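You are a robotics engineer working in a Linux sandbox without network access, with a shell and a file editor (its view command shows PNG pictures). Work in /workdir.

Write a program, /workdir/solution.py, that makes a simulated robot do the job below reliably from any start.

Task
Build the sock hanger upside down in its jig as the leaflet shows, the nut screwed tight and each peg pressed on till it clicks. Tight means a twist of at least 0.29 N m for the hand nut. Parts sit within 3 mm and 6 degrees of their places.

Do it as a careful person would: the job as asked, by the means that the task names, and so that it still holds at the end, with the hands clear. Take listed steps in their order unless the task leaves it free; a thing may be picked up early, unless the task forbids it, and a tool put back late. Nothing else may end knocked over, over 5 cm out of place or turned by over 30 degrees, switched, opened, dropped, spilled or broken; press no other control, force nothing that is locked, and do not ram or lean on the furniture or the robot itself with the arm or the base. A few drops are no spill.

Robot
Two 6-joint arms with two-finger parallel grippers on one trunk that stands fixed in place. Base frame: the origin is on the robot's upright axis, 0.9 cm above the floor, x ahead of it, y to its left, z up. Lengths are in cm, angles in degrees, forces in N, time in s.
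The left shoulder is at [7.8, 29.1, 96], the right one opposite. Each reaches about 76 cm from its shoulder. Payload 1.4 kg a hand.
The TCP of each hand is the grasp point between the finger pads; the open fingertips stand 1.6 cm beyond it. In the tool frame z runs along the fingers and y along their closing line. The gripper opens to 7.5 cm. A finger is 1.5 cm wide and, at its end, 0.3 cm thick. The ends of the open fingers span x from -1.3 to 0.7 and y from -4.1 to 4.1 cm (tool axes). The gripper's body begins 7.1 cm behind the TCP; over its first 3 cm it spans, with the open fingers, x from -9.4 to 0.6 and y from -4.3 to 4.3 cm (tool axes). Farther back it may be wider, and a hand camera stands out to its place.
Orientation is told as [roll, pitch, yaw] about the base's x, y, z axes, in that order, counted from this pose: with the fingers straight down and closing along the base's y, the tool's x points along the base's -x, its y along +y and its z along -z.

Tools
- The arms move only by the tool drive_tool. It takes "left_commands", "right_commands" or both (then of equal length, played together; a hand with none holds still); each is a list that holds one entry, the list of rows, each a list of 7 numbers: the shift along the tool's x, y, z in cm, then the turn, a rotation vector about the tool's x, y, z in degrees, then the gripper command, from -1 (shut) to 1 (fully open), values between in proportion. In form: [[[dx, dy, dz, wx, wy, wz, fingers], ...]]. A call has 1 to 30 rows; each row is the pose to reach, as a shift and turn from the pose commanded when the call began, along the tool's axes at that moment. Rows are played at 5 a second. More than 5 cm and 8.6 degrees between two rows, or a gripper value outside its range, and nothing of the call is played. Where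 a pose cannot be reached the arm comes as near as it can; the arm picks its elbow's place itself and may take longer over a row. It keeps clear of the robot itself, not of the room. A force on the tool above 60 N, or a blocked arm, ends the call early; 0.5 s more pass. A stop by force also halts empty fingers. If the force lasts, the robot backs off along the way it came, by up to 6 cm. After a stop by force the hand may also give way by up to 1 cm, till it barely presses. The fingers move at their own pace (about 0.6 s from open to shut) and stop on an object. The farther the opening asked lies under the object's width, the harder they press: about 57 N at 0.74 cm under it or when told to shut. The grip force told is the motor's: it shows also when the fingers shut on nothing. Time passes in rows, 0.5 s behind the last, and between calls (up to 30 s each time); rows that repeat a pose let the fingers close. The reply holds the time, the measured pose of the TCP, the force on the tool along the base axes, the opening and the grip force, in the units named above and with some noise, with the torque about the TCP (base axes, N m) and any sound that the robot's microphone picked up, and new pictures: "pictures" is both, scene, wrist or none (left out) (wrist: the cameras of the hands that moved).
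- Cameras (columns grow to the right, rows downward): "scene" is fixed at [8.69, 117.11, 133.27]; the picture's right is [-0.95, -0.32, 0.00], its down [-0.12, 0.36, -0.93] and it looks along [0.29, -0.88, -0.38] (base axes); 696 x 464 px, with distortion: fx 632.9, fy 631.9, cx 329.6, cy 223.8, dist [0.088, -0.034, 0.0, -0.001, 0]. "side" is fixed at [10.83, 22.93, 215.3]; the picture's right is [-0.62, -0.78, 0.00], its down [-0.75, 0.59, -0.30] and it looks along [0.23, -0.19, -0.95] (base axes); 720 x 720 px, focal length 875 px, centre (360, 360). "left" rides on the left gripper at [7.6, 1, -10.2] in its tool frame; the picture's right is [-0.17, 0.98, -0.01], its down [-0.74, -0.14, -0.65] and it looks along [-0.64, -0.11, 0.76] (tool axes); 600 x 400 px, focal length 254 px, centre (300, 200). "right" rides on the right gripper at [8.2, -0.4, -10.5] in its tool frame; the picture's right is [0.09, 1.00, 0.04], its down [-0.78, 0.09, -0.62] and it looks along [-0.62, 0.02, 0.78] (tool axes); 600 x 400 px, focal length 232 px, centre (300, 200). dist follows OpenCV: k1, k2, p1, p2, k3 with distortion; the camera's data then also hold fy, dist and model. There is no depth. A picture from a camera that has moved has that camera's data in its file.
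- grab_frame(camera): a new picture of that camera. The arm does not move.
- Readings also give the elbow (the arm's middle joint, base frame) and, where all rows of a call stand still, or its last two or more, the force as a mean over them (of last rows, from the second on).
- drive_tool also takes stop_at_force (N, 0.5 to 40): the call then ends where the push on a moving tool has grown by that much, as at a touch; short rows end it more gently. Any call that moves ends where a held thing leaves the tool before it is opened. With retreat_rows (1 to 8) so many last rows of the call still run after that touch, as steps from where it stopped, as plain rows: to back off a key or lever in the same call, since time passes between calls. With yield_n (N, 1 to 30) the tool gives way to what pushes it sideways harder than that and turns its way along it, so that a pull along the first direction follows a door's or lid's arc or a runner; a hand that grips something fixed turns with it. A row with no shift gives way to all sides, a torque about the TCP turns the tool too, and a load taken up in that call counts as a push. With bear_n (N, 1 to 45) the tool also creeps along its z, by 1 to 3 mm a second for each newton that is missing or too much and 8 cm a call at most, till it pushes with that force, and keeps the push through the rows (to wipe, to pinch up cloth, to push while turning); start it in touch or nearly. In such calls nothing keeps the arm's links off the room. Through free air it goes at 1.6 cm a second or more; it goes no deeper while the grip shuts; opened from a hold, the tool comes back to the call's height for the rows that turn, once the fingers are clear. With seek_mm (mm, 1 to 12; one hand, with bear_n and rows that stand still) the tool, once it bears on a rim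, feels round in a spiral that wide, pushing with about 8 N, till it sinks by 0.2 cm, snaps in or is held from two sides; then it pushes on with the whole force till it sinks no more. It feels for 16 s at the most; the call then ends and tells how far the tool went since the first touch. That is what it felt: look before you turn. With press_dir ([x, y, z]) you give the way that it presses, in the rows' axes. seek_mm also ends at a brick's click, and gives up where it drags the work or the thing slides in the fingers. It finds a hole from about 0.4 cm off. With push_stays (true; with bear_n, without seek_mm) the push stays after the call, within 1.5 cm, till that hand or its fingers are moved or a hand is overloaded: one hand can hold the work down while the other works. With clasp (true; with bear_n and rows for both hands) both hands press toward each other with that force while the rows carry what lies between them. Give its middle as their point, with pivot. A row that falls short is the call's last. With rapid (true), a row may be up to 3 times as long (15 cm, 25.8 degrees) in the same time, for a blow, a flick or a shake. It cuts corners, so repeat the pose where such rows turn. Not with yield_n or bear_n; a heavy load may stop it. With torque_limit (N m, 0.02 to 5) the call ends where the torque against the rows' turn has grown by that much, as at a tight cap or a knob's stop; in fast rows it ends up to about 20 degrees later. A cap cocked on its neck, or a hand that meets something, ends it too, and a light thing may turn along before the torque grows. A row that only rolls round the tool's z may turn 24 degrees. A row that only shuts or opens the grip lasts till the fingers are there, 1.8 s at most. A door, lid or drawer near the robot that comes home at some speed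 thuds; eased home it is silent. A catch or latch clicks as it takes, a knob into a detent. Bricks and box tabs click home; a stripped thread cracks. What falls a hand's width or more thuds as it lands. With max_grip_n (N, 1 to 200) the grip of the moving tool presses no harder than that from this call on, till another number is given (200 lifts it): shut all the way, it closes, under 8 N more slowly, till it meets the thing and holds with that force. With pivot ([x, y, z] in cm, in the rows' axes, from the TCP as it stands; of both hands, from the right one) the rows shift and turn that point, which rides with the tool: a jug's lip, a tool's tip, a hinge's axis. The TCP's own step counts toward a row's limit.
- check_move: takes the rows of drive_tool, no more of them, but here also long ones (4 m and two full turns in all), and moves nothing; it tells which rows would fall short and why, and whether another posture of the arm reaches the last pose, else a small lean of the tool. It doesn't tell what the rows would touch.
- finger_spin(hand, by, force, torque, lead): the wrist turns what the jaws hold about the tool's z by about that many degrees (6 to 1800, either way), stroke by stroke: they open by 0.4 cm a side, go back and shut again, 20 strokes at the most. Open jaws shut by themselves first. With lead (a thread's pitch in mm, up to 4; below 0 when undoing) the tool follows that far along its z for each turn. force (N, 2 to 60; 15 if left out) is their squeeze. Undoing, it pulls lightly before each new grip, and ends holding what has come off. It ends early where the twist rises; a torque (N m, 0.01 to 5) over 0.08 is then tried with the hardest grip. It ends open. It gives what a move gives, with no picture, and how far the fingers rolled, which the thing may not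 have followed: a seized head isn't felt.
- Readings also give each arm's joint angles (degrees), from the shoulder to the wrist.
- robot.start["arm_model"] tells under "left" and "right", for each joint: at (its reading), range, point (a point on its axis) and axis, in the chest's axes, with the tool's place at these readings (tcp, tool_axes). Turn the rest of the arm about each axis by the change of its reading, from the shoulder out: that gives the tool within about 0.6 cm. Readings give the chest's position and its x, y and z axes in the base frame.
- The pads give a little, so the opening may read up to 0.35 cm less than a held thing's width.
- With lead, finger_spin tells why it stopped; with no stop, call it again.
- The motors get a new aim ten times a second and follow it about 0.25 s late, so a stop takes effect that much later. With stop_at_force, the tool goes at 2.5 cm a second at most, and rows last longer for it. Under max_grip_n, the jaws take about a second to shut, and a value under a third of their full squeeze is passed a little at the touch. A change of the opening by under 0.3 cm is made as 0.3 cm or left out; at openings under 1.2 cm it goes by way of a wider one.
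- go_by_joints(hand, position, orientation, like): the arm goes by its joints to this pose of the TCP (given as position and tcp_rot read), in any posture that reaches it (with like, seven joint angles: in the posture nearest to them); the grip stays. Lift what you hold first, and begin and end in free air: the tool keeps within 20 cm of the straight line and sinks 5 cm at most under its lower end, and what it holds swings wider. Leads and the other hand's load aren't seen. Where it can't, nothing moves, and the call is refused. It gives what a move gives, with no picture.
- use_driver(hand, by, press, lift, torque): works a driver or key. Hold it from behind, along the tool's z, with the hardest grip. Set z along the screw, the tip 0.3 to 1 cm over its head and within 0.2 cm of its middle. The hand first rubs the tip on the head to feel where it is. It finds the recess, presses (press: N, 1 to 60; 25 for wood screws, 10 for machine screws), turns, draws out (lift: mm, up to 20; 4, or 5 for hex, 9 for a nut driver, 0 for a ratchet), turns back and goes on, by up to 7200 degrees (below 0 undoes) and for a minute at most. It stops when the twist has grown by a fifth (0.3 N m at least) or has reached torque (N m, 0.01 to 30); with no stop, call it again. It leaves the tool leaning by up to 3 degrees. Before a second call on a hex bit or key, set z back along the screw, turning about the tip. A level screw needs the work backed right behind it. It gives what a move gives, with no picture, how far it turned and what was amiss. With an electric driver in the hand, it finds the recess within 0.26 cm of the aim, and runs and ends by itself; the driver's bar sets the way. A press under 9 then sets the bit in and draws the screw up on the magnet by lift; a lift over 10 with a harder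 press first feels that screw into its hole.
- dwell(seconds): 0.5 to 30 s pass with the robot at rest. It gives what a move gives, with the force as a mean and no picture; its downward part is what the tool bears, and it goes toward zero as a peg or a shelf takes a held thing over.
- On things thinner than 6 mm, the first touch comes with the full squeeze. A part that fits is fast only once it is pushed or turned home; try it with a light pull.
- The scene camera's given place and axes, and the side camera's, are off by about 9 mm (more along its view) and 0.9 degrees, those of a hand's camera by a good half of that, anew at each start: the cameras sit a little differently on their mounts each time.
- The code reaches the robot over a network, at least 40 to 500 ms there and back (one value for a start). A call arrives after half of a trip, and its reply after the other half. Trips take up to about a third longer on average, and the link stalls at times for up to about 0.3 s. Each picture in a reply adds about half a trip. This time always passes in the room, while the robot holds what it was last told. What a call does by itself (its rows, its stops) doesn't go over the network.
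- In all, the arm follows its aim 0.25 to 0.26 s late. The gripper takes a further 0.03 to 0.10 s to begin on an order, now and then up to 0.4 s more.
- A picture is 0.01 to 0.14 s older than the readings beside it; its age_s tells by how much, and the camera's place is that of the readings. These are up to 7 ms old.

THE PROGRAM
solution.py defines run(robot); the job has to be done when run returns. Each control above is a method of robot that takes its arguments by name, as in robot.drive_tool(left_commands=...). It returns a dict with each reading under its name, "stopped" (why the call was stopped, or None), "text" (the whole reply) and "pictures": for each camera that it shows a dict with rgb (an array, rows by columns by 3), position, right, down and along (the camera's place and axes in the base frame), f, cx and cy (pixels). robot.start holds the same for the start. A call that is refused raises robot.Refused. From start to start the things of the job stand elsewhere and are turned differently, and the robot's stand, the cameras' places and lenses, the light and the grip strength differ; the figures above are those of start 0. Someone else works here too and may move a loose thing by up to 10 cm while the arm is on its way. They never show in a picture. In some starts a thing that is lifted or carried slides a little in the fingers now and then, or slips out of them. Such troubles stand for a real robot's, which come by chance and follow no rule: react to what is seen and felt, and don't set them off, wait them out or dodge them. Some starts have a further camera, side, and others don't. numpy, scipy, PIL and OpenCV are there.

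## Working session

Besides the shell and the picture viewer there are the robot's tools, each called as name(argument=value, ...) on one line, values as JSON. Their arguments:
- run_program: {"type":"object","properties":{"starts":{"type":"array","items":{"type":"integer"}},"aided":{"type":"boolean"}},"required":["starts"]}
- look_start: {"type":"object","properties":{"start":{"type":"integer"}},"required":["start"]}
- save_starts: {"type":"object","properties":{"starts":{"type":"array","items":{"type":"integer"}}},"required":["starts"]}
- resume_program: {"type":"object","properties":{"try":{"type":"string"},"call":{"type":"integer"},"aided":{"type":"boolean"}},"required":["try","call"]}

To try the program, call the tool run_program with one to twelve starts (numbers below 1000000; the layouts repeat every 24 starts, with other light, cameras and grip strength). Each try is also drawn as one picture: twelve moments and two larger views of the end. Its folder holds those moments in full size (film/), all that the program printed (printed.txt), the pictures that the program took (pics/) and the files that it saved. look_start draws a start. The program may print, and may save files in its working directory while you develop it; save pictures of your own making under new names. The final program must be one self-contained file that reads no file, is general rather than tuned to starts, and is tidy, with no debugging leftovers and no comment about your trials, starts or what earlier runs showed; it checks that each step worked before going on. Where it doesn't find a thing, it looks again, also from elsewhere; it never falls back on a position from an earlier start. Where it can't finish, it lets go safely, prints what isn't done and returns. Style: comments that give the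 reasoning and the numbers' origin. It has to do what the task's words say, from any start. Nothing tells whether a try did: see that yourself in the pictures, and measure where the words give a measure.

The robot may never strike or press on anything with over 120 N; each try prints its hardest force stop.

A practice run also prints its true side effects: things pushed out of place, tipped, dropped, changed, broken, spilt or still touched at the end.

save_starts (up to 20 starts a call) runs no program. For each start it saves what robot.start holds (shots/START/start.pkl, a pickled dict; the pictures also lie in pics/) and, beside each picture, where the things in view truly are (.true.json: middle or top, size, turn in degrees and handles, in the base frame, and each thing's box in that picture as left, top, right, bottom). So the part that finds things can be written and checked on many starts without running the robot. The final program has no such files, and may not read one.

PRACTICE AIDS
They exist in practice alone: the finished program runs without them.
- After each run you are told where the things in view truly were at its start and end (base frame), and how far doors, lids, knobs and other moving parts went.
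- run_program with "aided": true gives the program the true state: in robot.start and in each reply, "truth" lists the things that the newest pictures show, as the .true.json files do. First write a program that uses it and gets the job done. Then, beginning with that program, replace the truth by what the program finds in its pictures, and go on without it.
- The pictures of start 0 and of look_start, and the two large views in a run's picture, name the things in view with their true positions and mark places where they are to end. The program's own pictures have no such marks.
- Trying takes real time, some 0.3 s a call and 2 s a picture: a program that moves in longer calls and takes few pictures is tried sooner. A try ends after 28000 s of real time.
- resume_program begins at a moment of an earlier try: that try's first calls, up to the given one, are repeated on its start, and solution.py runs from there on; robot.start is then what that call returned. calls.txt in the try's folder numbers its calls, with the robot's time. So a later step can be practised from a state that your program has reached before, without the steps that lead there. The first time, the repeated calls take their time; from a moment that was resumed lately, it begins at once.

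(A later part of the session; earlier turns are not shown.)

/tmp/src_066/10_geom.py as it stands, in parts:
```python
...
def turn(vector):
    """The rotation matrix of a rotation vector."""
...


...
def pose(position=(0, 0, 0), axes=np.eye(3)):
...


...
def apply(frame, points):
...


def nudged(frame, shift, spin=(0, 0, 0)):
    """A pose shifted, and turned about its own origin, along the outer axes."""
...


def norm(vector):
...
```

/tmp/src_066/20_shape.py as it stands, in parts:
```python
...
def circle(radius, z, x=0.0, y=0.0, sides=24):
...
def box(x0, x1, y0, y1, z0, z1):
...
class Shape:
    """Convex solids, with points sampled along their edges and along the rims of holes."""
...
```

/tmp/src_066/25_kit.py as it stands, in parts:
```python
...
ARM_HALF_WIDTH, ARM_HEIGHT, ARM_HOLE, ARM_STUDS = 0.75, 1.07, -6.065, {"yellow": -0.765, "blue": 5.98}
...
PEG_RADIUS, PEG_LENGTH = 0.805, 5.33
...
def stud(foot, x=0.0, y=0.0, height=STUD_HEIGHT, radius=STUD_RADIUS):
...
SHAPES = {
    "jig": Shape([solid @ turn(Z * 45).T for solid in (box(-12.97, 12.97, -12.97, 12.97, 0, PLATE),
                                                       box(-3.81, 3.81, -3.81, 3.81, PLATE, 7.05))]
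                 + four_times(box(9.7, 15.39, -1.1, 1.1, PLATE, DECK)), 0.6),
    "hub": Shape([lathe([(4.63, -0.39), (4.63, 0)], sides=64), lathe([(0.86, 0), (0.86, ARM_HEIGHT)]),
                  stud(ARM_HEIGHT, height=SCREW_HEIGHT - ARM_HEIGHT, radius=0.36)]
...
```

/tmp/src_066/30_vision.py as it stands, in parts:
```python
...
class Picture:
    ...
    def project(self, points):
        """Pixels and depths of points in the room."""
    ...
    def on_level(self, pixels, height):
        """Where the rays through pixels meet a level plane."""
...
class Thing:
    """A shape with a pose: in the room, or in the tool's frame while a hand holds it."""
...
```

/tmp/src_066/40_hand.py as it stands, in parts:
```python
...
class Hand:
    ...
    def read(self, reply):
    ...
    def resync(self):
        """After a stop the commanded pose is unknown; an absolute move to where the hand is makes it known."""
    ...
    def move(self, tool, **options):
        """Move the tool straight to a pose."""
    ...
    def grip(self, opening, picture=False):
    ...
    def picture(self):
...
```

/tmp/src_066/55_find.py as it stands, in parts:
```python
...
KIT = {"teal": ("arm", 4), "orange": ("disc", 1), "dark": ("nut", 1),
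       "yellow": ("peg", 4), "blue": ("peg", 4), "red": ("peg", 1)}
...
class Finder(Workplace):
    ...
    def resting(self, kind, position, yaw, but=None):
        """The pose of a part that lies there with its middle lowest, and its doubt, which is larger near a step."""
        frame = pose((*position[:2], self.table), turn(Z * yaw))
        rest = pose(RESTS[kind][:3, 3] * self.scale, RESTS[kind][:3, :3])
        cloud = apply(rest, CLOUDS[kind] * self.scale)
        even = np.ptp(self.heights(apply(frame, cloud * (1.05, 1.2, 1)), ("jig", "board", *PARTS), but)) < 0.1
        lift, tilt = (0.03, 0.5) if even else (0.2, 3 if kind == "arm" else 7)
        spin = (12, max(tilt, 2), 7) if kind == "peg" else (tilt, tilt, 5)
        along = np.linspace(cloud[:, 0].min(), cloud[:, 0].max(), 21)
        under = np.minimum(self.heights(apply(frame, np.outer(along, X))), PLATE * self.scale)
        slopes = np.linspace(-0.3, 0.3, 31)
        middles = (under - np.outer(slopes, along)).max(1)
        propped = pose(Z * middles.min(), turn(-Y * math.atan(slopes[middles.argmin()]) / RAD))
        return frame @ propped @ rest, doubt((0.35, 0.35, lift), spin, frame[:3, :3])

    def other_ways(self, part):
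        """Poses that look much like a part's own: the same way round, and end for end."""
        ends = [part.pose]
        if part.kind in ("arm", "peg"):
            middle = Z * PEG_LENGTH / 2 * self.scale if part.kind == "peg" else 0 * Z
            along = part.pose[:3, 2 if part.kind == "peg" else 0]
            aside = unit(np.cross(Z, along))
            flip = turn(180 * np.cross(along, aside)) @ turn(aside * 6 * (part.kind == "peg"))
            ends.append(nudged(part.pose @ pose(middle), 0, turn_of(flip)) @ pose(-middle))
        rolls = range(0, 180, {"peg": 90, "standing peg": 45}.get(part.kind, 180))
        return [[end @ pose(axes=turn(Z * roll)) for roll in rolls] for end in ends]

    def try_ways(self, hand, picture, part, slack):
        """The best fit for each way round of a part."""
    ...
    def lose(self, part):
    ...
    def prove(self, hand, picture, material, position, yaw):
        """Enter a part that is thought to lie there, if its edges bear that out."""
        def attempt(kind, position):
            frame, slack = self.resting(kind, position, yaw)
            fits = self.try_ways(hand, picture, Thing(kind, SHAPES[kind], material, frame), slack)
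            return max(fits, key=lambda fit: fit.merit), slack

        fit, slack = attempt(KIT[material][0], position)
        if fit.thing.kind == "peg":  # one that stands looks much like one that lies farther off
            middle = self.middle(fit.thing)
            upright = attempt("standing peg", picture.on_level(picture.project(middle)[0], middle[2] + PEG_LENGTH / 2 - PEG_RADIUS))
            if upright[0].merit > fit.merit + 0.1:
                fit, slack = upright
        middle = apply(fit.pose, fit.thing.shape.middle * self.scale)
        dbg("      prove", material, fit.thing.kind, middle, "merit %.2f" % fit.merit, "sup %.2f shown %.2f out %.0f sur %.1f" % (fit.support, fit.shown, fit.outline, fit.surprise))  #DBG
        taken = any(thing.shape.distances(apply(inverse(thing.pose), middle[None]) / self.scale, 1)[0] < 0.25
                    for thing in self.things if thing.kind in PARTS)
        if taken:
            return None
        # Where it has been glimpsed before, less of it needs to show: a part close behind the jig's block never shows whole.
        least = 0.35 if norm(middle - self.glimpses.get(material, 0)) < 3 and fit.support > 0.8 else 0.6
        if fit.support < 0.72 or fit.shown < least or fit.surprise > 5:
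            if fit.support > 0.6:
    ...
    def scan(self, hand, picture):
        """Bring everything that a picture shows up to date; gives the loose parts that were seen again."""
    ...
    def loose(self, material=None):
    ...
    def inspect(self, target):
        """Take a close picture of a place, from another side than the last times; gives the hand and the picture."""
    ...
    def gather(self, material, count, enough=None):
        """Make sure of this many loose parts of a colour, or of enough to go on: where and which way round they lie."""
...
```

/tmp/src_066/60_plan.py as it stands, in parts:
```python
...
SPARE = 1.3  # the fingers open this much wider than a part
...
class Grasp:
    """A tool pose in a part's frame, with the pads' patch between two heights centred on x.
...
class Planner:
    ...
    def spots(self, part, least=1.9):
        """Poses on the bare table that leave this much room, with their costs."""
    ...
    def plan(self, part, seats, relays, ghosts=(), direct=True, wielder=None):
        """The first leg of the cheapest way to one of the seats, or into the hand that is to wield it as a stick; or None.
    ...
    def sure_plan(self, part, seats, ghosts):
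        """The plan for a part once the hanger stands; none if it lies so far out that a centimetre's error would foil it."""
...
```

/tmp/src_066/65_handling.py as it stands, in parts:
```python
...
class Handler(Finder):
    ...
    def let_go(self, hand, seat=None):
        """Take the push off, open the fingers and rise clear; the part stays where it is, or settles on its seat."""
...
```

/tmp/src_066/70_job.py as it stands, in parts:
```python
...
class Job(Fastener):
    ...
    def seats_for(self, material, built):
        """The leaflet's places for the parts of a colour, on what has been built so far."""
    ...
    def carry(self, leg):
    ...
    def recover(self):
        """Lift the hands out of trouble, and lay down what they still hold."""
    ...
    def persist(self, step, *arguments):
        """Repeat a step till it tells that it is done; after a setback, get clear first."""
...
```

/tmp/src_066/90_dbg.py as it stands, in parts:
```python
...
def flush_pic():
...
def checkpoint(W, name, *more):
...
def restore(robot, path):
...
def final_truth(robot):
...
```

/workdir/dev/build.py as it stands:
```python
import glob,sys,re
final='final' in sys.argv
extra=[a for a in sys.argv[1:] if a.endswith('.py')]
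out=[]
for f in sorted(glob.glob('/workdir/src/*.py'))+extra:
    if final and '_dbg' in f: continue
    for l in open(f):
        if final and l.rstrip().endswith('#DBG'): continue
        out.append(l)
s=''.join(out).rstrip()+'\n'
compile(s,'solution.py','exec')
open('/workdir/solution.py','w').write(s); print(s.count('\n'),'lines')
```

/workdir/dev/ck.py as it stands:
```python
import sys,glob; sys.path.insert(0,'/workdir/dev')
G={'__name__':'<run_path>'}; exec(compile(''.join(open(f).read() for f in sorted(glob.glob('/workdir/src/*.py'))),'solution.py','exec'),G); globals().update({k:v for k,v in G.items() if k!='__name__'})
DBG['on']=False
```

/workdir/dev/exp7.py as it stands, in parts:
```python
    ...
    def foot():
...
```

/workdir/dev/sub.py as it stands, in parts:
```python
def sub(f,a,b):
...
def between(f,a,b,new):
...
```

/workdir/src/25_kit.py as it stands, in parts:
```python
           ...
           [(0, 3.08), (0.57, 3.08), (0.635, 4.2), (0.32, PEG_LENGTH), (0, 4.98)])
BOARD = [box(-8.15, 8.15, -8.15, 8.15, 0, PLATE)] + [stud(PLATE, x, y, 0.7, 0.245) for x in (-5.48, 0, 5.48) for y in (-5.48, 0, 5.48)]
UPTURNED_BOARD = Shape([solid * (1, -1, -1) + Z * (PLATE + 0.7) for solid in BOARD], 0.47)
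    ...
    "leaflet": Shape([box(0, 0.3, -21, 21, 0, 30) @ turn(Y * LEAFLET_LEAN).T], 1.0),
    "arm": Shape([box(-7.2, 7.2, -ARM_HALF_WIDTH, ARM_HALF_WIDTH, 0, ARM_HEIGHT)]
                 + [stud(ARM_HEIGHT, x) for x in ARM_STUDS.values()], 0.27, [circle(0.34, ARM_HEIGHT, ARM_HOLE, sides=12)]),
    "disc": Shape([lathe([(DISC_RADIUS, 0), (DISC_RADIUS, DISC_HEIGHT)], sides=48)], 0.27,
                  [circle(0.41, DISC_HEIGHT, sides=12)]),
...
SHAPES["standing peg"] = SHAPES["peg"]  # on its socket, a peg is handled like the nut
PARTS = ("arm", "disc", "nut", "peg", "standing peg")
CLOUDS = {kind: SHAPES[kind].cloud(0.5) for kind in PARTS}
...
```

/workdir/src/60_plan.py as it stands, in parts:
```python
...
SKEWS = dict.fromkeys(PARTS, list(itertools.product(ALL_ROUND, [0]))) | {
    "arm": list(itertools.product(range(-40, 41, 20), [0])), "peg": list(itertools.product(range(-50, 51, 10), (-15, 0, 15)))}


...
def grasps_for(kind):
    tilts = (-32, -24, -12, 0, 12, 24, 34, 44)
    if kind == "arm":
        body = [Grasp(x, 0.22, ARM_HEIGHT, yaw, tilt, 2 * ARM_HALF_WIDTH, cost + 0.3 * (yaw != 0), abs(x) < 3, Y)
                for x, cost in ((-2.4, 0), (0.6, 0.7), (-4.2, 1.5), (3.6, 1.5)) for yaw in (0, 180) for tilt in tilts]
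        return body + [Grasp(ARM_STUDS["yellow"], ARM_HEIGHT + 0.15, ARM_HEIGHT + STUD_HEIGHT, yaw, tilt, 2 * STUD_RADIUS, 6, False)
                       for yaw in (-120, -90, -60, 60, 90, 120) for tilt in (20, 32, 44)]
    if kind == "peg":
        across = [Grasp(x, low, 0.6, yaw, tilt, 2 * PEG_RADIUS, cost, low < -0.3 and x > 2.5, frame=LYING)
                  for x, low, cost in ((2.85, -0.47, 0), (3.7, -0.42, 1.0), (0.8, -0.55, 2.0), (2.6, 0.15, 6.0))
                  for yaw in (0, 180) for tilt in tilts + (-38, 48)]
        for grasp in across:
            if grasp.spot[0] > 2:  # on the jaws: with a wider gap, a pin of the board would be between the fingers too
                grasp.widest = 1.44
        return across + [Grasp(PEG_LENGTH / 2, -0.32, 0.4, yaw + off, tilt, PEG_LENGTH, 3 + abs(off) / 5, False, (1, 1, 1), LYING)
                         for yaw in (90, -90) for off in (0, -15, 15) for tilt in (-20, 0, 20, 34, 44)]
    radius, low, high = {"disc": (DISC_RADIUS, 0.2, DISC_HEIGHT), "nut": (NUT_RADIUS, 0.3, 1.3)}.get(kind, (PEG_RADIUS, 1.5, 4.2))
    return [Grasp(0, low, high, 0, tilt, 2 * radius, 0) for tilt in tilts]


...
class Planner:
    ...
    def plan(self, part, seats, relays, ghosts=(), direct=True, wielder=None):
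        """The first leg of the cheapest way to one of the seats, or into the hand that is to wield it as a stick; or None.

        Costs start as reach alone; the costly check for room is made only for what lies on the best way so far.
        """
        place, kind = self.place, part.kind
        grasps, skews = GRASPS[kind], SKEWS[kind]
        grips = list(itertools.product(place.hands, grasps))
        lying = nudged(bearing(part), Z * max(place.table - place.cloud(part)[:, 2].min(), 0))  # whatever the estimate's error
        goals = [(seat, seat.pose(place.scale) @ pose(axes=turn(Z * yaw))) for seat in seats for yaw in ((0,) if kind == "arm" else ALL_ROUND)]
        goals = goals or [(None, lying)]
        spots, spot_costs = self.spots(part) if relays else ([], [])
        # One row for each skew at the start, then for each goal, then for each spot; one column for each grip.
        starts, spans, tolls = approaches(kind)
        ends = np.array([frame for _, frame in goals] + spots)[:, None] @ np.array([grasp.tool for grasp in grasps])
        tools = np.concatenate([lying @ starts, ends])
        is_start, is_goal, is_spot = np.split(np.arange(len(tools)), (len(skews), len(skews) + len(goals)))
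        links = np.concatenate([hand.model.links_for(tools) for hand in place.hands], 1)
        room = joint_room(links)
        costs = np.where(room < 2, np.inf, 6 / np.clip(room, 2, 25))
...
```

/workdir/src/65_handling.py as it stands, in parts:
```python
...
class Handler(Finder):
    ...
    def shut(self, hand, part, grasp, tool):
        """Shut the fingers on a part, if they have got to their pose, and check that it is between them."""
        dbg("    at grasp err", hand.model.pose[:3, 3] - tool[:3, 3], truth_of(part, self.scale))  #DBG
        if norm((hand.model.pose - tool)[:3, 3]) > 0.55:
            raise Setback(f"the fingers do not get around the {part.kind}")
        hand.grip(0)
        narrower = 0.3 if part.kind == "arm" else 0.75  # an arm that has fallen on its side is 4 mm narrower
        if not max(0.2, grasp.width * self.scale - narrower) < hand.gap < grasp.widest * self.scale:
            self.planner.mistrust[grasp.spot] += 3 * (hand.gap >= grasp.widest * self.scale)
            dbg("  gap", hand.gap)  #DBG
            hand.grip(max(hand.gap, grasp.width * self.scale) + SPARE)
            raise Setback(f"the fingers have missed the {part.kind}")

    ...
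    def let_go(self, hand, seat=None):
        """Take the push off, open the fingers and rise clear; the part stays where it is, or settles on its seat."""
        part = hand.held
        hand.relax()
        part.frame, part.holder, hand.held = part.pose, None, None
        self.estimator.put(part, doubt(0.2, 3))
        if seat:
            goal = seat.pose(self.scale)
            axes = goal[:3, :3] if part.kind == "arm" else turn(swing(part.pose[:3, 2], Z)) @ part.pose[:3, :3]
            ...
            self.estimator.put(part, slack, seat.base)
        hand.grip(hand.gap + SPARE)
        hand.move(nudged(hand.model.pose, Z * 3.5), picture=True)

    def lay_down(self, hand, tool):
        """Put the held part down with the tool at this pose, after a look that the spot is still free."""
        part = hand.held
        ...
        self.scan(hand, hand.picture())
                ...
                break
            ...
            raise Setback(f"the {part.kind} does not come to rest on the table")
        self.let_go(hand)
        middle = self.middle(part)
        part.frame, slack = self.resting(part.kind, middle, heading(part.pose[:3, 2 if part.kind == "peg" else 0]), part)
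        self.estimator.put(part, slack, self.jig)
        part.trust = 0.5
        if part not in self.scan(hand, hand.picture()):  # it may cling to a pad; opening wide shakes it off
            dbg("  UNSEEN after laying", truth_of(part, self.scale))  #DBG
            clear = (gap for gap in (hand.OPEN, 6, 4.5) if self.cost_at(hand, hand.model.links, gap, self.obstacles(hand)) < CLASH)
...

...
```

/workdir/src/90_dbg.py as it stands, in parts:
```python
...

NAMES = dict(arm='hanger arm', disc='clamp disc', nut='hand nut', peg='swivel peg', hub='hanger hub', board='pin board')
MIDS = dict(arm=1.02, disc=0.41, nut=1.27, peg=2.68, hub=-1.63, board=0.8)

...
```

View /workdir/pics/m.png

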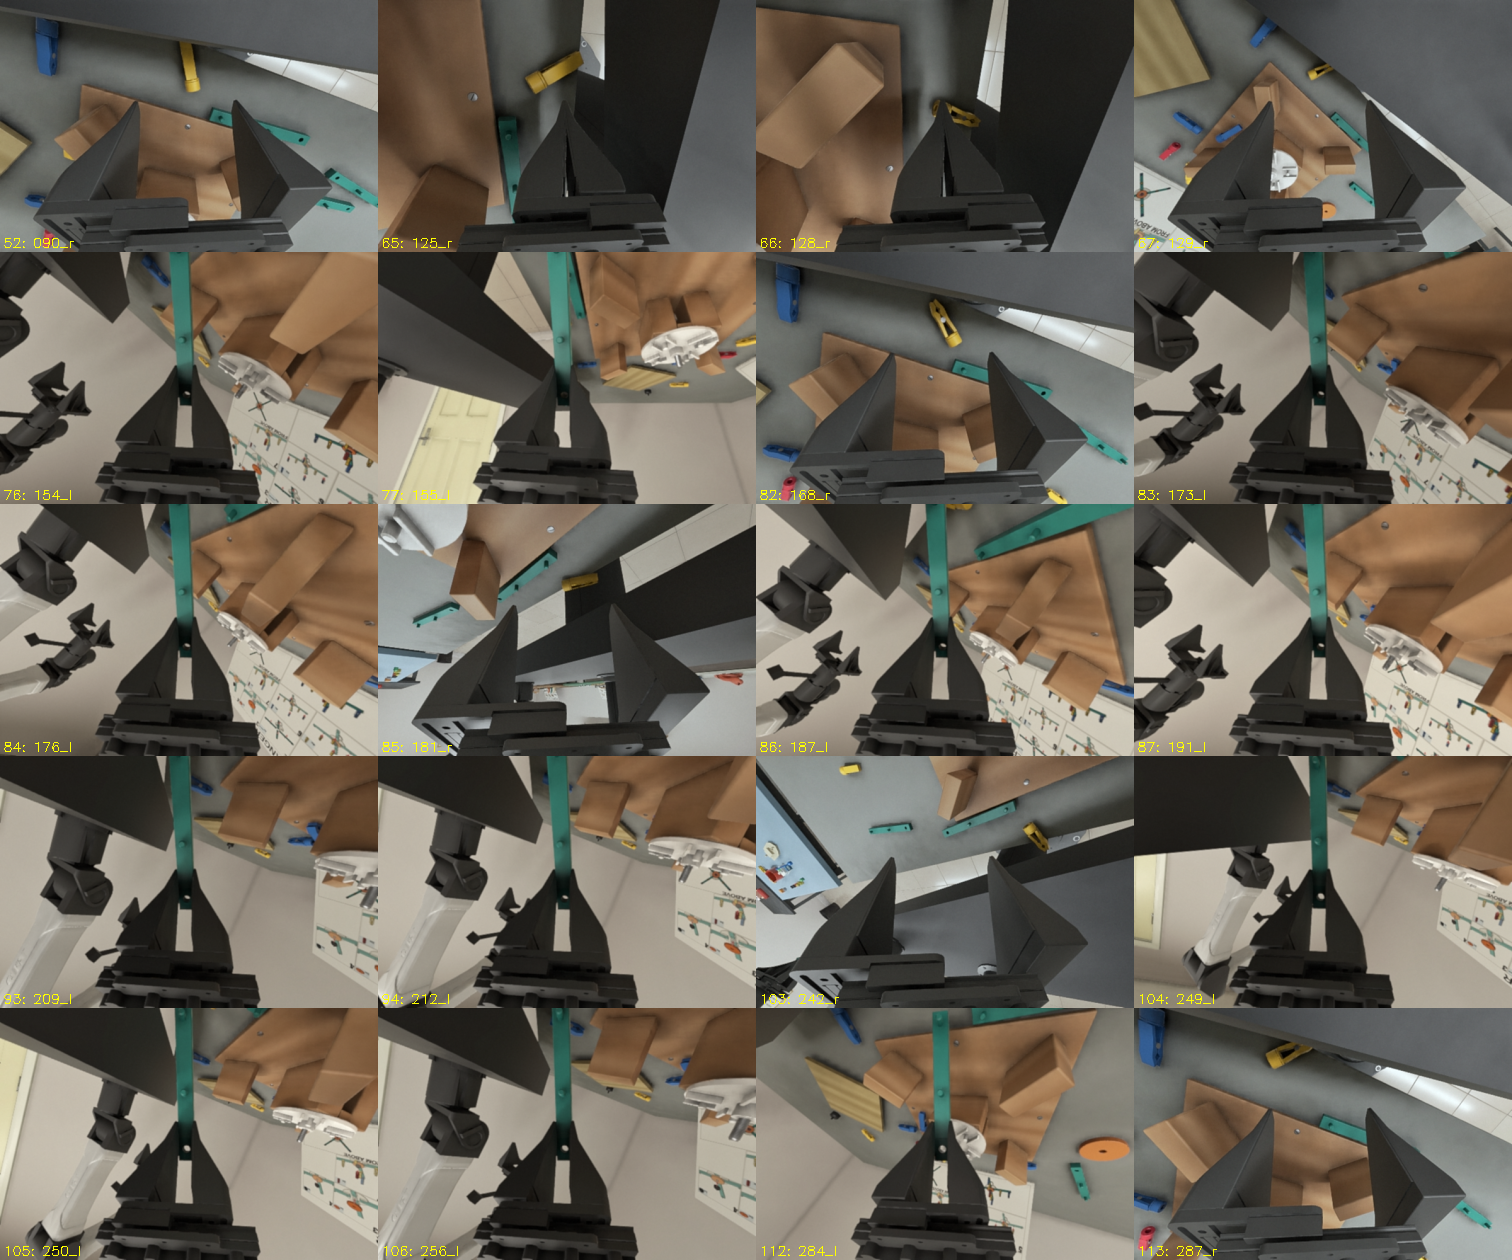

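```bash
cd /workdir && cat > /tmp/e1.py <<'E'
exec(open('/workdir/dev/sub.py').read())
sub('25','''BOARD = [box(-8.15''','''ARM = [box(-7.2, 7.2, -ARM_HALF_WIDTH, ARM_HALF_WIDTH, 0, ARM_HEIGHT)] + [stud(ARM_HEIGHT, x) for x in ARM_STUDS.values()]
# An arm that has fallen on one side or the other; it is counted as it lies, with its studs toward -y.
TIPPED_ARMS = [Shape([solid @ turn(X * 90).T * (end, 1, 1) + (0, ARM_HEIGHT / 2, ARM_HALF_WIDTH) for solid in ARM], 0.27)
               for end in (1, -1)]
BOARD = [box(-8.15''')
sub('25','''    "arm": Shape([box(-7.2, 7.2, -ARM_HALF_WIDTH, ARM_HALF_WIDTH, 0, ARM_HEIGHT)]
                 + [stud(ARM_HEIGHT, x) for x in ARM_STUDS.values()], 0.27, [circle(0.34, ARM_HEIGHT, ARM_HOLE, sides=12)]),
''','''    "arm": Shape(ARM, 0.27, [circle(0.34, ARM_HEIGHT, ARM_HOLE, sides=12)]),
    "tipped arm": TIPPED_ARMS[0],
''')
sub('25','''"peg", "standing peg")''','''"peg", "standing peg", "tipped arm")''')
sub('55','''        if part.kind in ("arm", "peg"):
            middle = Z''','''        if part.kind in ("arm", "tipped arm", "peg"):
            middle = Z''')
sub('55','''3 if kind == "arm" else 7)''','''3 if "arm" in kind else 7)''')
between('55','''        def attempt(kind, position):''','''        middle = apply(fit.pose, fit.thing.shape.middle * self.scale)
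''','''        def attempt(kind, shape, position):
            frame, slack = self.resting(kind, position, yaw)
            fits = self.try_ways(hand, picture, Thing(kind, shape, material, frame), slack)
            dbg("        try", kind, position, [(round(f.support, 2), round(f.merit, 2)) for f in fits], "range %.0f" % norm(position - picture.pose[:3, 3]))  #DBG
            return max(fits, key=lambda fit: fit.merit), slack

        kind = KIT[material][0]
        attempts = [attempt(kind, SHAPES[kind], position)]
        if kind == "peg":  # one that stands looks much like one that lies farther off
            middle = self.middle(attempts[0][0].thing)
            nearer = picture.on_level(picture.project(middle)[0], middle[2] + PEG_LENGTH / 2 - PEG_RADIUS)
            attempts.append(attempt("standing peg", SHAPES[kind], nearer))
        elif kind == "arm":
            attempts += [attempt("tipped arm", shape, position) for shape in TIPPED_ARMS]
        fit, slack = max(attempts, key=lambda entry: entry[0].merit - 0.1 * (entry[0].thing.kind != kind))
''')
sub('60','''    "arm": list(itertools.product(range(-40, 41, 20), [0])), "peg": list(itertools.product(range(-50, 51, 10), (-15, 0, 15)))}
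''','''    "arm": list(itertools.product(range(-40, 41, 20), [0])), "tipped arm": [(0, 0)],
    "peg": list(itertools.product(range(-50, 51, 10), (-15, 0, 15)))}
# Leant over by more than 37 degrees, a tipped arm falls back on its foot. The lower finger needs a centimetre to open.
RIGHTING = pose(Z * 1.2, turn(-X * 52))
''')
sub('60','''    if kind == "peg":
        across =''','''    if kind == "tipped arm":  # clear of the studs, whichever way round it lies
        return [Grasp(x, 0.55, 2 * ARM_HALF_WIDTH, yaw, tilt, ARM_HEIGHT, 0, square=Y) for x in (-3, 3) for yaw in (0, 180) for tilt in tilts]
    if kind == "peg":
        across =''')
sub('60','''        """The first leg of the cheapest way to one of the seats, or into the hand that is to wield it as a stick; or None.

        Costs start''','''        """The first leg of the cheapest way to one of the seats, or into the hand that is to wield it as a stick; or None.

        A tipped arm's way ends on the table, where it is set upright.
        Costs start''')
sub('60','''        goals = goals or [(None, lying)]
''','''        if kind == "tipped arm":
            goals, relays = [(None, spot @ RIGHTING) for spot in self.spots(part, 3.5)[0] or [lying]], False
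        goals = goals or [(None, lying)]
''')
sub('65','''        hand.grip(hand.gap + SPARE)
        hand.move(nudged(hand.model.pose, Z * 3.5), picture=True)
''','''        hand.grip(hand.gap + SPARE)
        if part.kind == "tipped arm":  # the lower finger has to come out from under it
            hand.move(hand.model.pose @ pose(-Z * 2), free=False)
        hand.move(nudged(hand.model.pose, Z * 3.5), picture=True)
''')
sub('65','''        self.let_go(hand)
        middle = self.middle(part)
''','''        self.let_go(hand)
        if part.kind == "tipped arm":  # it is found anew, as it lies now
            self.lose(part)
            self.scan(hand, hand.picture())
            return
        middle = self.middle(part)
''')
sub('65','''        narrower = 0.3 if part.kind == "arm" else 0.75''','''        narrower = 0.3 if "arm" in part.kind else 0.75''')
sub('90',"NAMES = dict(arm='hanger arm',","NAMES = {'tipped arm': 'hanger arm'} | dict(arm='hanger arm',")
sub('90',"MIDS = dict(","MIDS = {'tipped arm': 0.75} | dict(")
E
cat dev/sub.py; python /tmp/e1.py; sed -n '/def prove/,/return part/p' src/55_find.py
cat > dev/t69.py <<'E'


def run(robot):
    job = Job(robot)
    near_shelf = any(t['name'] == 'hanger hub' and t['centre'][1] < -10 for t in robot.start['truth'])
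    try:
        job.persist(job.survey); job.persist(job.take_stock)
        if near_shelf: return
        job.persist(job.make_ready); checkpoint(job, 'ready')
        job.persist(job.fill, 'teal')
    finally:
        flush_pic()
E
python dev/build.py dev/t69.py
```

```text
def sub(f,a,b):
    f=f if '/' in f else __import__('glob').glob(f'/workdir/src/{f}*')[0]
    s=open(f).read(); assert s.count(a)==1,(f,s.count(a),a); open(f,'w').write(s.replace(a,b))
def between(f,a,b,new):
    f=f if '/' in f else __import__('glob').glob(f'/workdir/src/{f}*')[0]
    s=open(f).read(); assert s.count(a)==1,(f,s.count(a),a); i=s.index(a); j=s.index(b,i+1) if b else len(s); open(f,'w').write(s[:i]+new+s[j:])
    def prove(self, hand, picture, material, position, yaw):
        """Enter a part that is thought to lie there, if its edges bear that out."""
        def attempt(kind, shape, position):
            frame, slack = self.resting(kind, position, yaw)
            fits = self.try_ways(hand, picture, Thing(kind, shape, material, frame), slack)
            dbg("        try", kind, position, [(round(f.support, 2), round(f.merit, 2)) for f in fits], "range %.0f" % norm(position - picture.pose[:3, 3]))  #DBG
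            return max(fits, key=lambda fit: fit.merit), slack

        kind = KIT[material][0]
        attempts = [attempt(kind, SHAPES[kind], position)]
        if kind == "peg":  # one that stands looks much like one that lies farther off
            middle = self.middle(attempts[0][0].thing)
            nearer = picture.on_level(picture.project(middle)[0], middle[2] + PEG_LENGTH / 2 - PEG_RADIUS)
            attempts.append(attempt("standing peg", SHAPES[kind], nearer))
        elif kind == "arm":
            attempts += [attempt("tipped arm", shape, position) for shape in TIPPED_ARMS]
        fit, slack = max(attempts, key=lambda entry: entry[0].merit - 0.1 * (entry[0].thing.kind != kind))
        middle = apply(fit.pose, fit.thing.shape.middle * self.scale)
        dbg("      prove", material, fit.thing.kind, middle, "merit %.2f" % fit.merit, "sup %.2f shown %.2f out %.0f sur %.1f" % (fit.support, fit.shown, fit.outline, fit.surprise))  #DBG
        taken = any(thing.shape.distances(apply(inverse(thing.pose), middle[None]) / self.scale, 1)[0] < 0.25
                    for thing in self.things if thing.kind in PARTS)
        if taken:
            return None
        # Where it has been glimpsed before, less of it needs to show: a part close behind the jig's block never shows whole.
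        least = 0.35 if norm(middle - self.glimpses.get(material, 0)) < 3 and fit.support > 0.8 else 0.6
        if fit.support < 0.72 or fit.shown < least or fit.surprise > 5:
            if fit.support > 0.6:
                self.glimpses[material] = middle
            return None
        part = fit.thing
        self.estimator.put(part, slack, self.jig)
        self.estimator.believe(hand.model, fit, 3)
        self.review(hand, picture, part)
        return part
3018 lines
```

run_program(starts=[100,69], aided=true)

```text
start 100: the program ran to its end; ended at 260 s after 142 calls; force stops 0; side effects: none; picture: runs/067_start100/film.png
truly, at the start (base frame, cm): hanger arm middle [25.7, 30.4, 74.4], turned -103.0 degrees; hanger arm middle [42.5, 24.8, 74.4], turned -11.0 degrees; hanger arm middle [38.4, 35.5, 74.4], turned 171.0 degrees; hanger arm middle [38.4, 16.6, 74.4], turned 161.0 degrees; clamp disc middle [62.1, 25.4, 73.8], turned -113.0 degrees; swivel peg middle [35.0, -17.7, 74.1], turned -108.0 degrees; swivel peg middle [30.2, -37.1, 74.1], turned -123.0 degrees; swivel peg middle [49.2, -3.7, 75.0], turned -72.0 degrees; swivel peg middle [22.0, -1.2, 74.1], turned 80.0 degrees; swivel peg middle [49.1, -16.9, 74.9], turned 96.0 degrees; swivel peg middle [33.2, -38.6, 74.1], turned 114.0 degrees; swivel peg middle [42.2, -23.3, 74.9], turned 171.0 degrees; swivel peg middle [34.4, -23.4, 74.1], turned -83.0 degrees; hand nut middle [30.8, -1.0, 75.6], turned 59.0 degrees; swivel peg middle [49.4, 17.3, 74.1], turned -168.0 degrees; hanger hub middle [40.0, 0.8, 79.2], turned -93.0 degrees
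truly, at the end (base frame, cm): hanger arm middle [45.8, -5.7, 81.9], turned -48.0 degrees; hanger arm middle [46.4, 6.8, 81.9], turned 43.0 degrees; hanger arm middle [34.0, 7.4, 81.9], turned 132.0 degrees; hanger arm middle [33.4, -4.9, 81.9], turned -139.0 degrees; clamp disc middle [62.1, 25.4, 73.8], turned -113.0 degrees; swivel peg middle [35.0, -17.7, 74.1], turned -108.0 degrees; swivel peg middle [30.2, -37.1, 74.1], turned -123.0 degrees; swivel peg middle [51.6, -41.5, 74.1], turned -122.0 degrees; swivel peg middle [22.0, -1.2, 74.1], turned 80.0 degrees; swivel peg middle [49.1, -16.9, 74.9], turned 96.0 degrees; swivel peg middle [33.2, -38.6, 74.1], turned 114.0 degrees; swivel peg middle [42.2, -23.3, 74.9], turned 171.0 degrees; swivel peg middle [34.4, -23.4, 74.1], turned -83.0 degrees; hand nut middle [43.8, -40.9, 74.6], turned -31.0 degrees; swivel peg middle [49.4, 17.3, 74.1], turned -168.0 degrees; hanger hub middle [39.9, 0.9, 79.2], turned -93.0 degrees

start 69: the program ran to its end; ended at 82 s after 27 calls; force stops 0; side effects: none; picture: runs/067_start69/film.png
truly, at the start (base frame, cm): hanger arm middle [34.0, 13.3, 74.9], turned 66.0 degrees; hanger arm middle [24.8, -7.2, 74.9], turned -99.0 degrees; hanger arm middle [37.1, 7.8, 74.9], turned -100.0 degrees; hanger arm middle [59.2, 0.6, 74.9], turned 16.0 degrees; clamp disc middle [47.0, 1.1, 74.3], turned -174.0 degrees; swivel peg middle [31.0, -29.3, 75.5], turned -94.0 degrees; swivel peg middle [41.4, -36.9, 74.6], turned -101.0 degrees; swivel peg middle [18.5, -17.8, 74.6], turned -161.0 degrees; swivel peg middle [18.9, -32.3, 74.6], turned -12.0 degrees; swivel peg middle [53.4, -32.5, 74.6], turned -159.0 degrees; swivel peg middle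 [38.3, -29.2, 75.5], turned 155.0 degrees; swivel peg middle [44.9, -57.7, 74.6], turned 179.0 degrees; swivel peg middle [54.2, -10.3, 74.6], turned -96.0 degrees; hand nut middle [45.6, -20.7, 76.1], turned 73.0 degrees; swivel peg middle [50.2, -37.9, 74.6], turned -18.0 degrees; hanger hub middle [37.0, -18.9, 79.8], turned -100.0 degrees
truly, at the end (base frame, cm): hanger arm middle [34.0, 13.3, 74.9], turned 66.0 degrees; hanger arm middle [24.8, -7.2, 74.9], turned -99.0 degrees; hanger arm middle [37.1, 7.8, 74.9], turned -100.0 degrees; hanger arm middle [59.2, 0.6, 74.9], turned 16.0 degrees; clamp disc middle [47.0, 1.1, 74.3], turned -174.0 degrees; swivel peg middle [31.0, -29.3, 75.5], turned -94.0 degrees; swivel peg middle [41.4, -36.9, 74.6], turned -101.0 degrees; swivel peg middle [18.5, -17.8, 74.6], turned -161.0 degrees; swivel peg middle [18.9, -32.3, 74.6], turned -12.0 degrees; swivel peg middle [53.4, -32.5, 74.6], turned -159.0 degrees; swivel peg middle [38.3, -29.2, 75.5], turned 155.0 degrees; swivel peg middle [44.9, -57.7, 74.6], turned 179.0 degrees; swivel peg middle [54.2, -10.3, 74.6], turned -96.0 degrees; hand nut middle [45.6, -20.7, 76.1], turned 73.0 degrees; swivel peg middle [50.2, -37.9, 74.6], turned -18.0 degrees; pin board middle [31.1, -47.7, 74.6], turned -132.0 degrees
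```

```bash
cd /workdir; for s in 100 69; do grep -E "try (tipped )?arm|prove teal" runs/067_start$s/dbg.txt | cut -c1-150 | head -60; echo; done; sed -n 100,122p runs/066_start100/calls.txt | tr '\n' ';'; grep -n grab runs/066_start100/calls.txt | head -20 | tr '\n' ';'
```

```text
        try arm [40.9  25.15  0.  ] [(0.72, 0.62), (0.72, 0.63)] range 117
        try tipped arm [40.9  25.15  0.  ] [(0.48, 0.7), (0.48, 0.84)] range 117
        try tipped arm [40.9  25.15  0.  ] [(0.54, 0.8), (0.48, 0.86)] range 117
      prove teal tipped arm [40.85 24.68 74.45] merit 0.86 sup 0.48 shown 0.48 out 62 sur 0.7
        try arm [39.9 25.4  0. ] [(0.72, 0.63), (0.73, 0.64)] range 117
        try tipped arm [39.9 25.4  0. ] [(0.49, 0.75), (0.55, 0.92)] range 117
        try tipped arm [39.9 25.4  0. ] [(0.5, 0.74), (0.48, 0.84)] range 117
      prove teal tipped arm [39.88 24.88 74.48] merit 0.92 sup 0.55 shown 0.44 out 56 sur 0.8
        try arm [25.47 34.62  0.  ] [(0.45, 0.4), (0.45, 0.4)] range 113
        try tipped arm [25.47 34.62  0.  ] [(0.38, 0.23), (0.38, 0.24)] range 113
        try tipped arm [25.47 34.62  0.  ] [(0.39, 0.24), (0.4, 0.26)] range 113
      prove teal arm [25.49 34.74 74.52] merit 0.40 sup 0.45 shown 0.58 out 107 sur 0.2
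        try arm [25.22 33.37  0.  ] [(0.43, 0.46), (0.47, 0.47)] range 113
        try tipped arm [25.22 33.37  0.  ] [(0.41, 0.3), (0.42, 0.29)] range 113
        try tipped arm [25.22 33.37  0.  ] [(0.41, 0.28), (0.41, 0.29)] range 113
      prove teal arm [25.18 33.29 74.52] merit 0.47 sup 0.47 shown 0.44 out 86 sur 0.2
        try arm [37.23 35.63  0.  ] [(1.0, 0.94), (1.0, 0.85)] range 116
        try tipped arm [37.23 35.63  0.  ] [(0.49, 0.35), (0.59, 0.39)] range 116
        try tipped arm [37.23 35.63  0.  ] [(0.47, 0.32), (0.55, 0.37)] range 116
      prove teal arm [37.34 35.67 74.29] merit 0.94 sup 1.00 shown 1.00 out 128 sur 0.9
        try arm [44.21 24.59  0.  ] [(0.46, 0.6), (0.44, 0.59)] range 118
        try tipped arm [44.21 24.59  0.  ] [(0.39, 0.22), (0.45, 0.22)] range 118
        try tipped arm [44.21 24.59  0.  ] [(0.4, 0.22), (0.49, 0.26)] range 118
      prove teal arm [44.14 24.58 74.46] merit 0.60 sup 0.46 shown 0.65 out 86 sur 0.3
        try arm [45.46 24.34  0.  ] [(0.45, 0.56), (0.44, 0.54)] range 118
        try tipped arm [45.46 24.34  0.  ] [(0.34, 0.18), (0.41, 0.21)] range 118
        try tipped arm [45.46 24.34  0.  ] [(0.39, 0.21), (0.46, 0.23)] range 118
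      prove teal arm [45.37 24.34 74.45] merit 0.56 sup 0.45 shown 0.72 out 93 sur 0.3
        try arm [45.09 24.96  0.  ] [(0.46, 0.47), (0.46, 0.44)] range 115
        try tipped arm [45.09 24.96  0.  ] [(0.43, 0.31), (0.4, 0.32)] range 115
        try tipped arm [45.09 24.96  0.  ] [(0.38, 0.3), (0.49, 0.36)] range 115
      prove teal arm [45.02 24.94 74.43] merit 0.47 sup 0.46 shown 0.54 out 92 sur 0.3
        try arm [43.84 25.21  0.  ] [(0.46, 0.51), (0.46, 0.52)] range 115
        try tipped arm [43.84 25.21  0.  ] [(0.48, 0.37), (0.42, 0.39)] range 115
        try tipped arm [43.84 25.21  0.  ] [(0.4, 0.37), (0.42, 0.4)] range 115
      prove teal arm [43.88 25.17 74.44] merit 0.52 sup 0.46 shown 0.49 out 82 sur 0.2
        try arm [41.77 25.72  0.  ] [(0.98, 0.83), (0.98, 0.87)] range 116
        try tipped arm [41.77 25.72  0.  ] [(0.65, 0.64), (0.68, 0.61)] range 116
        try tipped arm [41.77 25.72  0.  ] [(0.65, 0.63), (0.72, 0.62)] range 116
      prove teal arm [41.93 25.64 74.61] merit 0.87 sup 0.98 shown 1.00 out 144 sur 0.7
        try arm [38.   17.24  0.  ] [(0.99, 0.87), (0.97, 0.79)] range 115
        try tipped arm [38.   17.24  0.  ] [(0.63, 0.71), (0.6, 0.72)] range 115
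        try tipped arm [38.   17.24  0.  ] [(0.57, 0.72), (0.61, 0.71)] range 115
      prove teal arm [37.9  17.39 74.55] merit 0.87 sup 0.99 shown 1.00 out 149 sur 0.7
        try arm [25.3  31.09  0.  ] [(1.0, 0.81), (1.0, 0.84)] range 113
        try tipped arm [25.3  31.09  0.  ] [(0.73, 0.59), (0.72, 0.61)] range 113
        try tipped arm [25.3  31.09  0.  ] [(0.64, 0.59), (0.56, 0.62)] range 113
      prove teal arm [25.14 30.89 74.72] merit 0.84 sup 1.00 shown 1.00 out 185 sur 0.9

        try arm [24.81 -8.2   0.  ] [(0.99, 0.84), (0.99, 0.87)] range 116
        try tipped arm [24.81 -8.2   0.  ] [(0.4, 0.69), (0.39, 0.7)] range 116
        try tipped arm [24.81 -8.2   0.  ] [(0.4, 0.69), (0.41, 0.75)] range 116
      prove teal arm [24.88 -7.46 73.93] merit 0.87 sup 0.99 shown 0.79 out 122 sur 1.7
        try arm [37.27  7.66  0.  ] [(0.98, 0.83), (0.98, 0.87)] range 115
        try tipped arm [37.27  7.66  0.  ] [(0.79, 0.64), (0.8, 0.63)] range 115
        try tipped arm [37.27  7.66  0.  ] [(0.66, 0.6), (0.88, 0.62)] range 115
      prove teal arm [37.21  8.07 74.21] merit 0.87 sup 0.98 shown 0.59 out 108 sur 1.0
        try arm [37.02  6.41  0.  ] [(0.44, 0.67), (0.44, 0.65)] range 115
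        try tipped arm [37.02  6.41  0.  ] [(0.42, 0.52), (0.45, 0.49)] range 115
        try tipped arm [37.02  6.41  0.  ] [(0.4, 0.49), (0.42, 0.5)] range 115
      prove teal arm [36.97  6.66 74.2 ] merit 0.67 sup 0.44 shown 0.61 out 124 sur 0.8
        try arm [59.48  1.17  0.  ] [(0.96, 0.87), (0.97, 0.84)] range 120
        try tipped arm [59.48  1.17  0.  ] [(0.86, 0.58), (0.78, 0.54)] range 120
        try tipped arm [59.48  1.17  0.  ] [(0.67, 0.58), (0.82, 0.55)] range 120
      prove teal arm [59.66  1.12 74.17] merit 0.87 sup 0.96 shown 1.00 out 133 sur 0.5
        try arm [34.1 14.   0. ] [(1.0, 0.89), (0.99, 0.86)] range 115
        try tipped arm [34.1 14.   0. ] [(0.92, 0.63), (0.9, 0.6)] range 115
        try tipped arm [34.1 14.   0. ] [(0.92, 0.63), (0.74, 0.46)] range 115
      prove teal arm [33.92 13.78 74.36] merit 0.89 sup 1.00 shown 1.00 out 183 sur 0.8
        try arm [37.18  8.18  0.  ] [(0.95, 0.87), (0.93, 0.86)] range 116
        try tipped arm [37.18  8.18  0.  ] [(0.89, 0.61), (0.86, 0.57)] range 116
        try tipped arm [37.18  8.18  0.  ] [(0.88, 0.61), (0.87, 0.57)] range 116
      prove teal arm [37.15  8.24 74.33] merit 0.87 sup 0.95 shown 0.99 out 170 sur 0.7

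100 260.6 s drive_tool;101 261.9 s drive_tool;102 265.4 s drive_tool;103 267.1 s drive_tool;104 267.1 s grab_frame;105 268.4 s drive_tool;106 269.3 s drive_tool;107 270.3 s drive_tool;108 271.4 s drive_tool;109 272.3 s drive_tool;110 273.5 s drive_tool;111 274.7 s drive_tool;112 279.7 s drive_tool;113 281.1 s drive_tool;114 282.4 s drive_tool;115 283.4 s drive_tool;116 284.4 s drive_tool;117 285.4 s drive_tool;118 286.5 s drive_tool;119 287.3 s drive_tool;120 289.7 s drive_tool;121 290.5 s drive_tool;122 291.5 s drive_tool;38:38 119.1 s grab_frame;66:66 191.4 s grab_frame;81:81 224.8 s grab_frame;95:95 254.4 s grab_frame;104:104 267.1 s grab_frame;141:141 324.2 s grab_frame;142:142 324.3 s grab_frame;144:144 325.4 s grab_frame;155:155 339.1 s grab_frame;168:168 363.6 s grab_frame;197:197 408.8 s grab_frame;206:206 419.9 s grab_frame;232:232 472.0 s grab_frame;233:233 472.1 s grab_frame;243:243 490.6 s grab_frame;244:244 490.7 s grab_frame;246:246 491.8 s grab_frame;257:257 506.7 s grab_frame;294:294 583.8 s grab_frame;320:320 643.0 s grab_frame;
```

```bash
cd /workdir && cat > dev/t_69.py <<'E'
exec(open('/workdir/dev/ck.py').read())
import time
W,=restore(None,'runs/067_start69/stock.pkl')
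print(W.scale,W.table,[(p.material,W.middle(p).round(1)) for p in W.loose()])
built, ghosts = {}, []
for material, (kind, count) in KIT.items():
    seats = built[material] = W.seats_for(material, built)
    for seat in seats:
        seat.part = Thing(kind, SHAPES[kind], material, seat.pose(W.scale)); seat.part.mounted = True; ghosts.append(seat.part)
    for part in W.loose(material):
        if W.middle(part)[0]<26:
            t=time.time()
            later=W.planner.sure_plan(part, seats, ghosts); now=W.planner.plan(part, seats, True, direct=False)
            for l in (later,now): print(material,W.middle(part), l and (round(l.cost,1),round(l.risk,1),l.hand.side,l.grasp.label,l.skew), round(time.time()-t))
E
python dev/t_69.py
```

```text
1.0025732449597884 73.77409680608486 [('yellow', array([ 45.7, -58.2,  74.3])), ('blue', array([ 41.9, -37. ,  74.5])), ('red', array([ 50.7, -37.9,  74.5])), ('orange', array([47.1,  1.2, 74.1])), ('teal', array([24.7, -7.2, 74.7])), ('teal', array([59.4,  1.2, 74.8])), ('teal', array([33.8, 13.5, 74.6])), ('teal', array([37. ,  8.1, 74.8])), ('yellow', array([ 53.9, -32.5,  74.5])), ('blue', array([ 54.5, -10. ,  74.5])), ('dark', array([ 45.9, -20.4,  75.8])), ('yellow', array([ 31.4, -29.4,  75.5])), ('blue', array([ 38.6, -29.2,  75.3])), ('yellow', array([ 18.5, -18. ,  74.5])), ('blue', array([ 19.2, -32.8,  74.3]))]
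teal [24.71 -7.23 74.73] (12.0, 2.7, 'left', (-4.2, 0.22, 0, 44), (0, 0)) 0
teal [24.71 -7.23 74.73] (11.9, 2.7, 'left', (-4.2, 0.22, 0, 44), (0, 0)) 0
yellow [ 18.47 -18.03  74.5 ] None 13
yellow [ 18.47 -18.03  74.5 ] None 13
blue [ 19.22 -32.84  74.33] None 7
blue [ 19.22 -32.84  74.33] None 7
```

```bash
cd /workdir && python - <<'E'
exec(open('/workdir/dev/sub.py').read())
sub('55','''"range %.0f" % norm(position - picture.pose[:3, 3])''','''"range %.0f" % norm(frame[:3, 3] - picture.pose[:3, 3])''')
E
cat > dev/ttip.py <<'E'


def run(robot):
    job = Job(robot)
    try:
        h = job.hands[0]; h.move(nudged(h.model.pose, Z * 12), opening=7.5)
        job.persist(job.survey); job.persist(job.take_stock)
        for k in range(6):
            for p in job.loose('teal'): job.lose(p)
            dbg('VIEW', k)
            job.scan(*job.inspect(np.array([42.7, 23.3, 74.1])))
        job.looks_left = 100
        job.gather('teal', 4)
        checkpoint(job, 'before')
        for k in range(4):
            T = [p for p in job.loose('teal') if p.kind != 'arm']
            dbg('TIPPED', [job.middle(p) for p in T])
            if not T: break
            t = time.time(); leg = job.planner.plan(T[0], [], True); dbg('plan time', time.time() - t)
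            try: job.carry(leg)
            except job.troubles as e: dbg('SETBACK', e); job.recover()
            job.gather('teal', 4)
        checkpoint(job, 'after')
    finally:
        final_truth(robot); flush_pic()
E
python dev/build.py dev/ttip.py
```

```text
3031 lines
```

resume_program(try="066_start100", call=116, aided=true)

```text
start 100: the program crashed; ended at 284 s after 0 calls; force stops 0; side effects: hanger arm is still touched; picture: runs/068_start100/film.png
truly, at the start (base frame, cm): hanger arm middle [25.7, 30.4, 74.4], turned -103.0 degrees; hanger arm middle [42.5, 24.8, 74.4], turned -11.0 degrees; hanger arm middle [38.4, 35.5, 74.4], turned 171.0 degrees; hanger arm middle [38.4, 16.6, 74.4], turned 161.0 degrees; clamp disc middle [62.1, 25.4, 73.8], turned -113.0 degrees; swivel peg middle [35.0, -17.7, 74.1], turned -108.0 degrees; swivel peg middle [30.2, -37.1, 74.1], turned -123.0 degrees; swivel peg middle [49.2, -3.7, 75.0], turned -72.0 degrees; swivel peg middle [22.0, -1.2, 74.1], turned 80.0 degrees; swivel peg middle [49.1, -16.9, 74.9], turned 96.0 degrees; swivel peg middle [33.2, -38.6, 74.1], turned 114.0 degrees; swivel peg middle [42.2, -23.3, 74.9], turned 171.0 degrees; swivel peg middle [34.4, -23.4, 74.1], turned -83.0 degrees; hand nut middle [30.8, -1.0, 75.6], turned 59.0 degrees; swivel peg middle [49.4, 17.3, 74.1], turned -168.0 degrees; hanger hub middle [40.0, 0.8, 79.2], turned -93.0 degrees
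truly, at the end (base frame, cm): hanger arm middle [46.8, 6.7, 83.4], turned 43.0 degrees; hanger arm middle [41.8, 23.8, 74.1], turned -19.0 degrees; hanger arm middle [38.4, 35.5, 74.4], turned 171.0 degrees; hanger arm middle [38.4, 16.6, 74.4], turned 161.0 degrees; clamp disc middle [62.1, 25.4, 73.8], turned -113.0 degrees; swivel peg middle [35.0, -17.7, 74.1], turned -108.0 degrees; swivel peg middle [30.2, -37.1, 74.1], turned -123.0 degrees; swivel peg middle [39.4, -45.5, 74.1], turned -122.0 degrees; swivel peg middle [22.0, -1.2, 74.1], turned 80.0 degrees; swivel peg middle [49.1, -16.9, 74.9], turned 96.0 degrees; swivel peg middle [33.2, -38.6, 74.1], turned 114.0 degrees; swivel peg middle [42.2, -23.3, 74.9], turned 171.0 degrees; swivel peg middle [34.4, -23.4, 74.1], turned -83.0 degrees; hand nut middle [48.5, -41.2, 74.6], turned 34.0 degrees; swivel peg middle [49.4, 17.3, 74.1], turned -168.0 degrees; hanger hub middle [40.0, 0.8, 79.2], turned -93.0 degrees
Traceback (most recent call last):
  File "solution.py", line 3010, in run
    job = Job(robot)
  File "solution.py", line 2656, in __init__
    super().__init__(robot)
    ~~~~~~~~~~~~~~~~^^^^^^^
  File "solution.py", line 1313, in __init__
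    super().__init__(robot)
    ~~~~~~~~~~~~~~~~^^^^^^^
  File "solution.py", line 1119, in __init__
    self.hands = [Hand(robot, side, self.estimator) for side in ("left", "right")]
                  ~~~~^^^^^^^^^^^^^^^^^^^^^^^^^^^^^
  File "solution.py", line 838, in __init__
    view = robot.start["pictures"][side]
           ~~~~~~~~~~~~~~~~~~~~~~~^^^^^^
KeyError: 'left'
```

```bash
cd /workdir && python - <<'E'
exec(open('/workdir/dev/sub.py').read())
f='/workdir/dev/ttip.py'
sub(f,'''    job = Job(robot)
''','''    robot.start['pictures'] = {s: robot.grab_frame(camera=s)['pictures'][s] for s in ('left', 'right')}
    KIT['teal'] = ('arm', 3)
    job = Job(robot)
''')
sub(f,"h.move(nudged(h.model.pose, Z * 12), opening=7.5)","h.strayed = True; h.resync(); h.grip(2.5); h.move(nudged(h.model.pose, Z * 12)); h.grip(7.5); g = job.hands[1]; g.strayed = True; g.resync()")
s=open(f).read().replace("'teal', 4","'teal', 3"); open(f,'w').write(s)
E
python dev/build.py dev/ttip.py
```

```text
3033 lines
```

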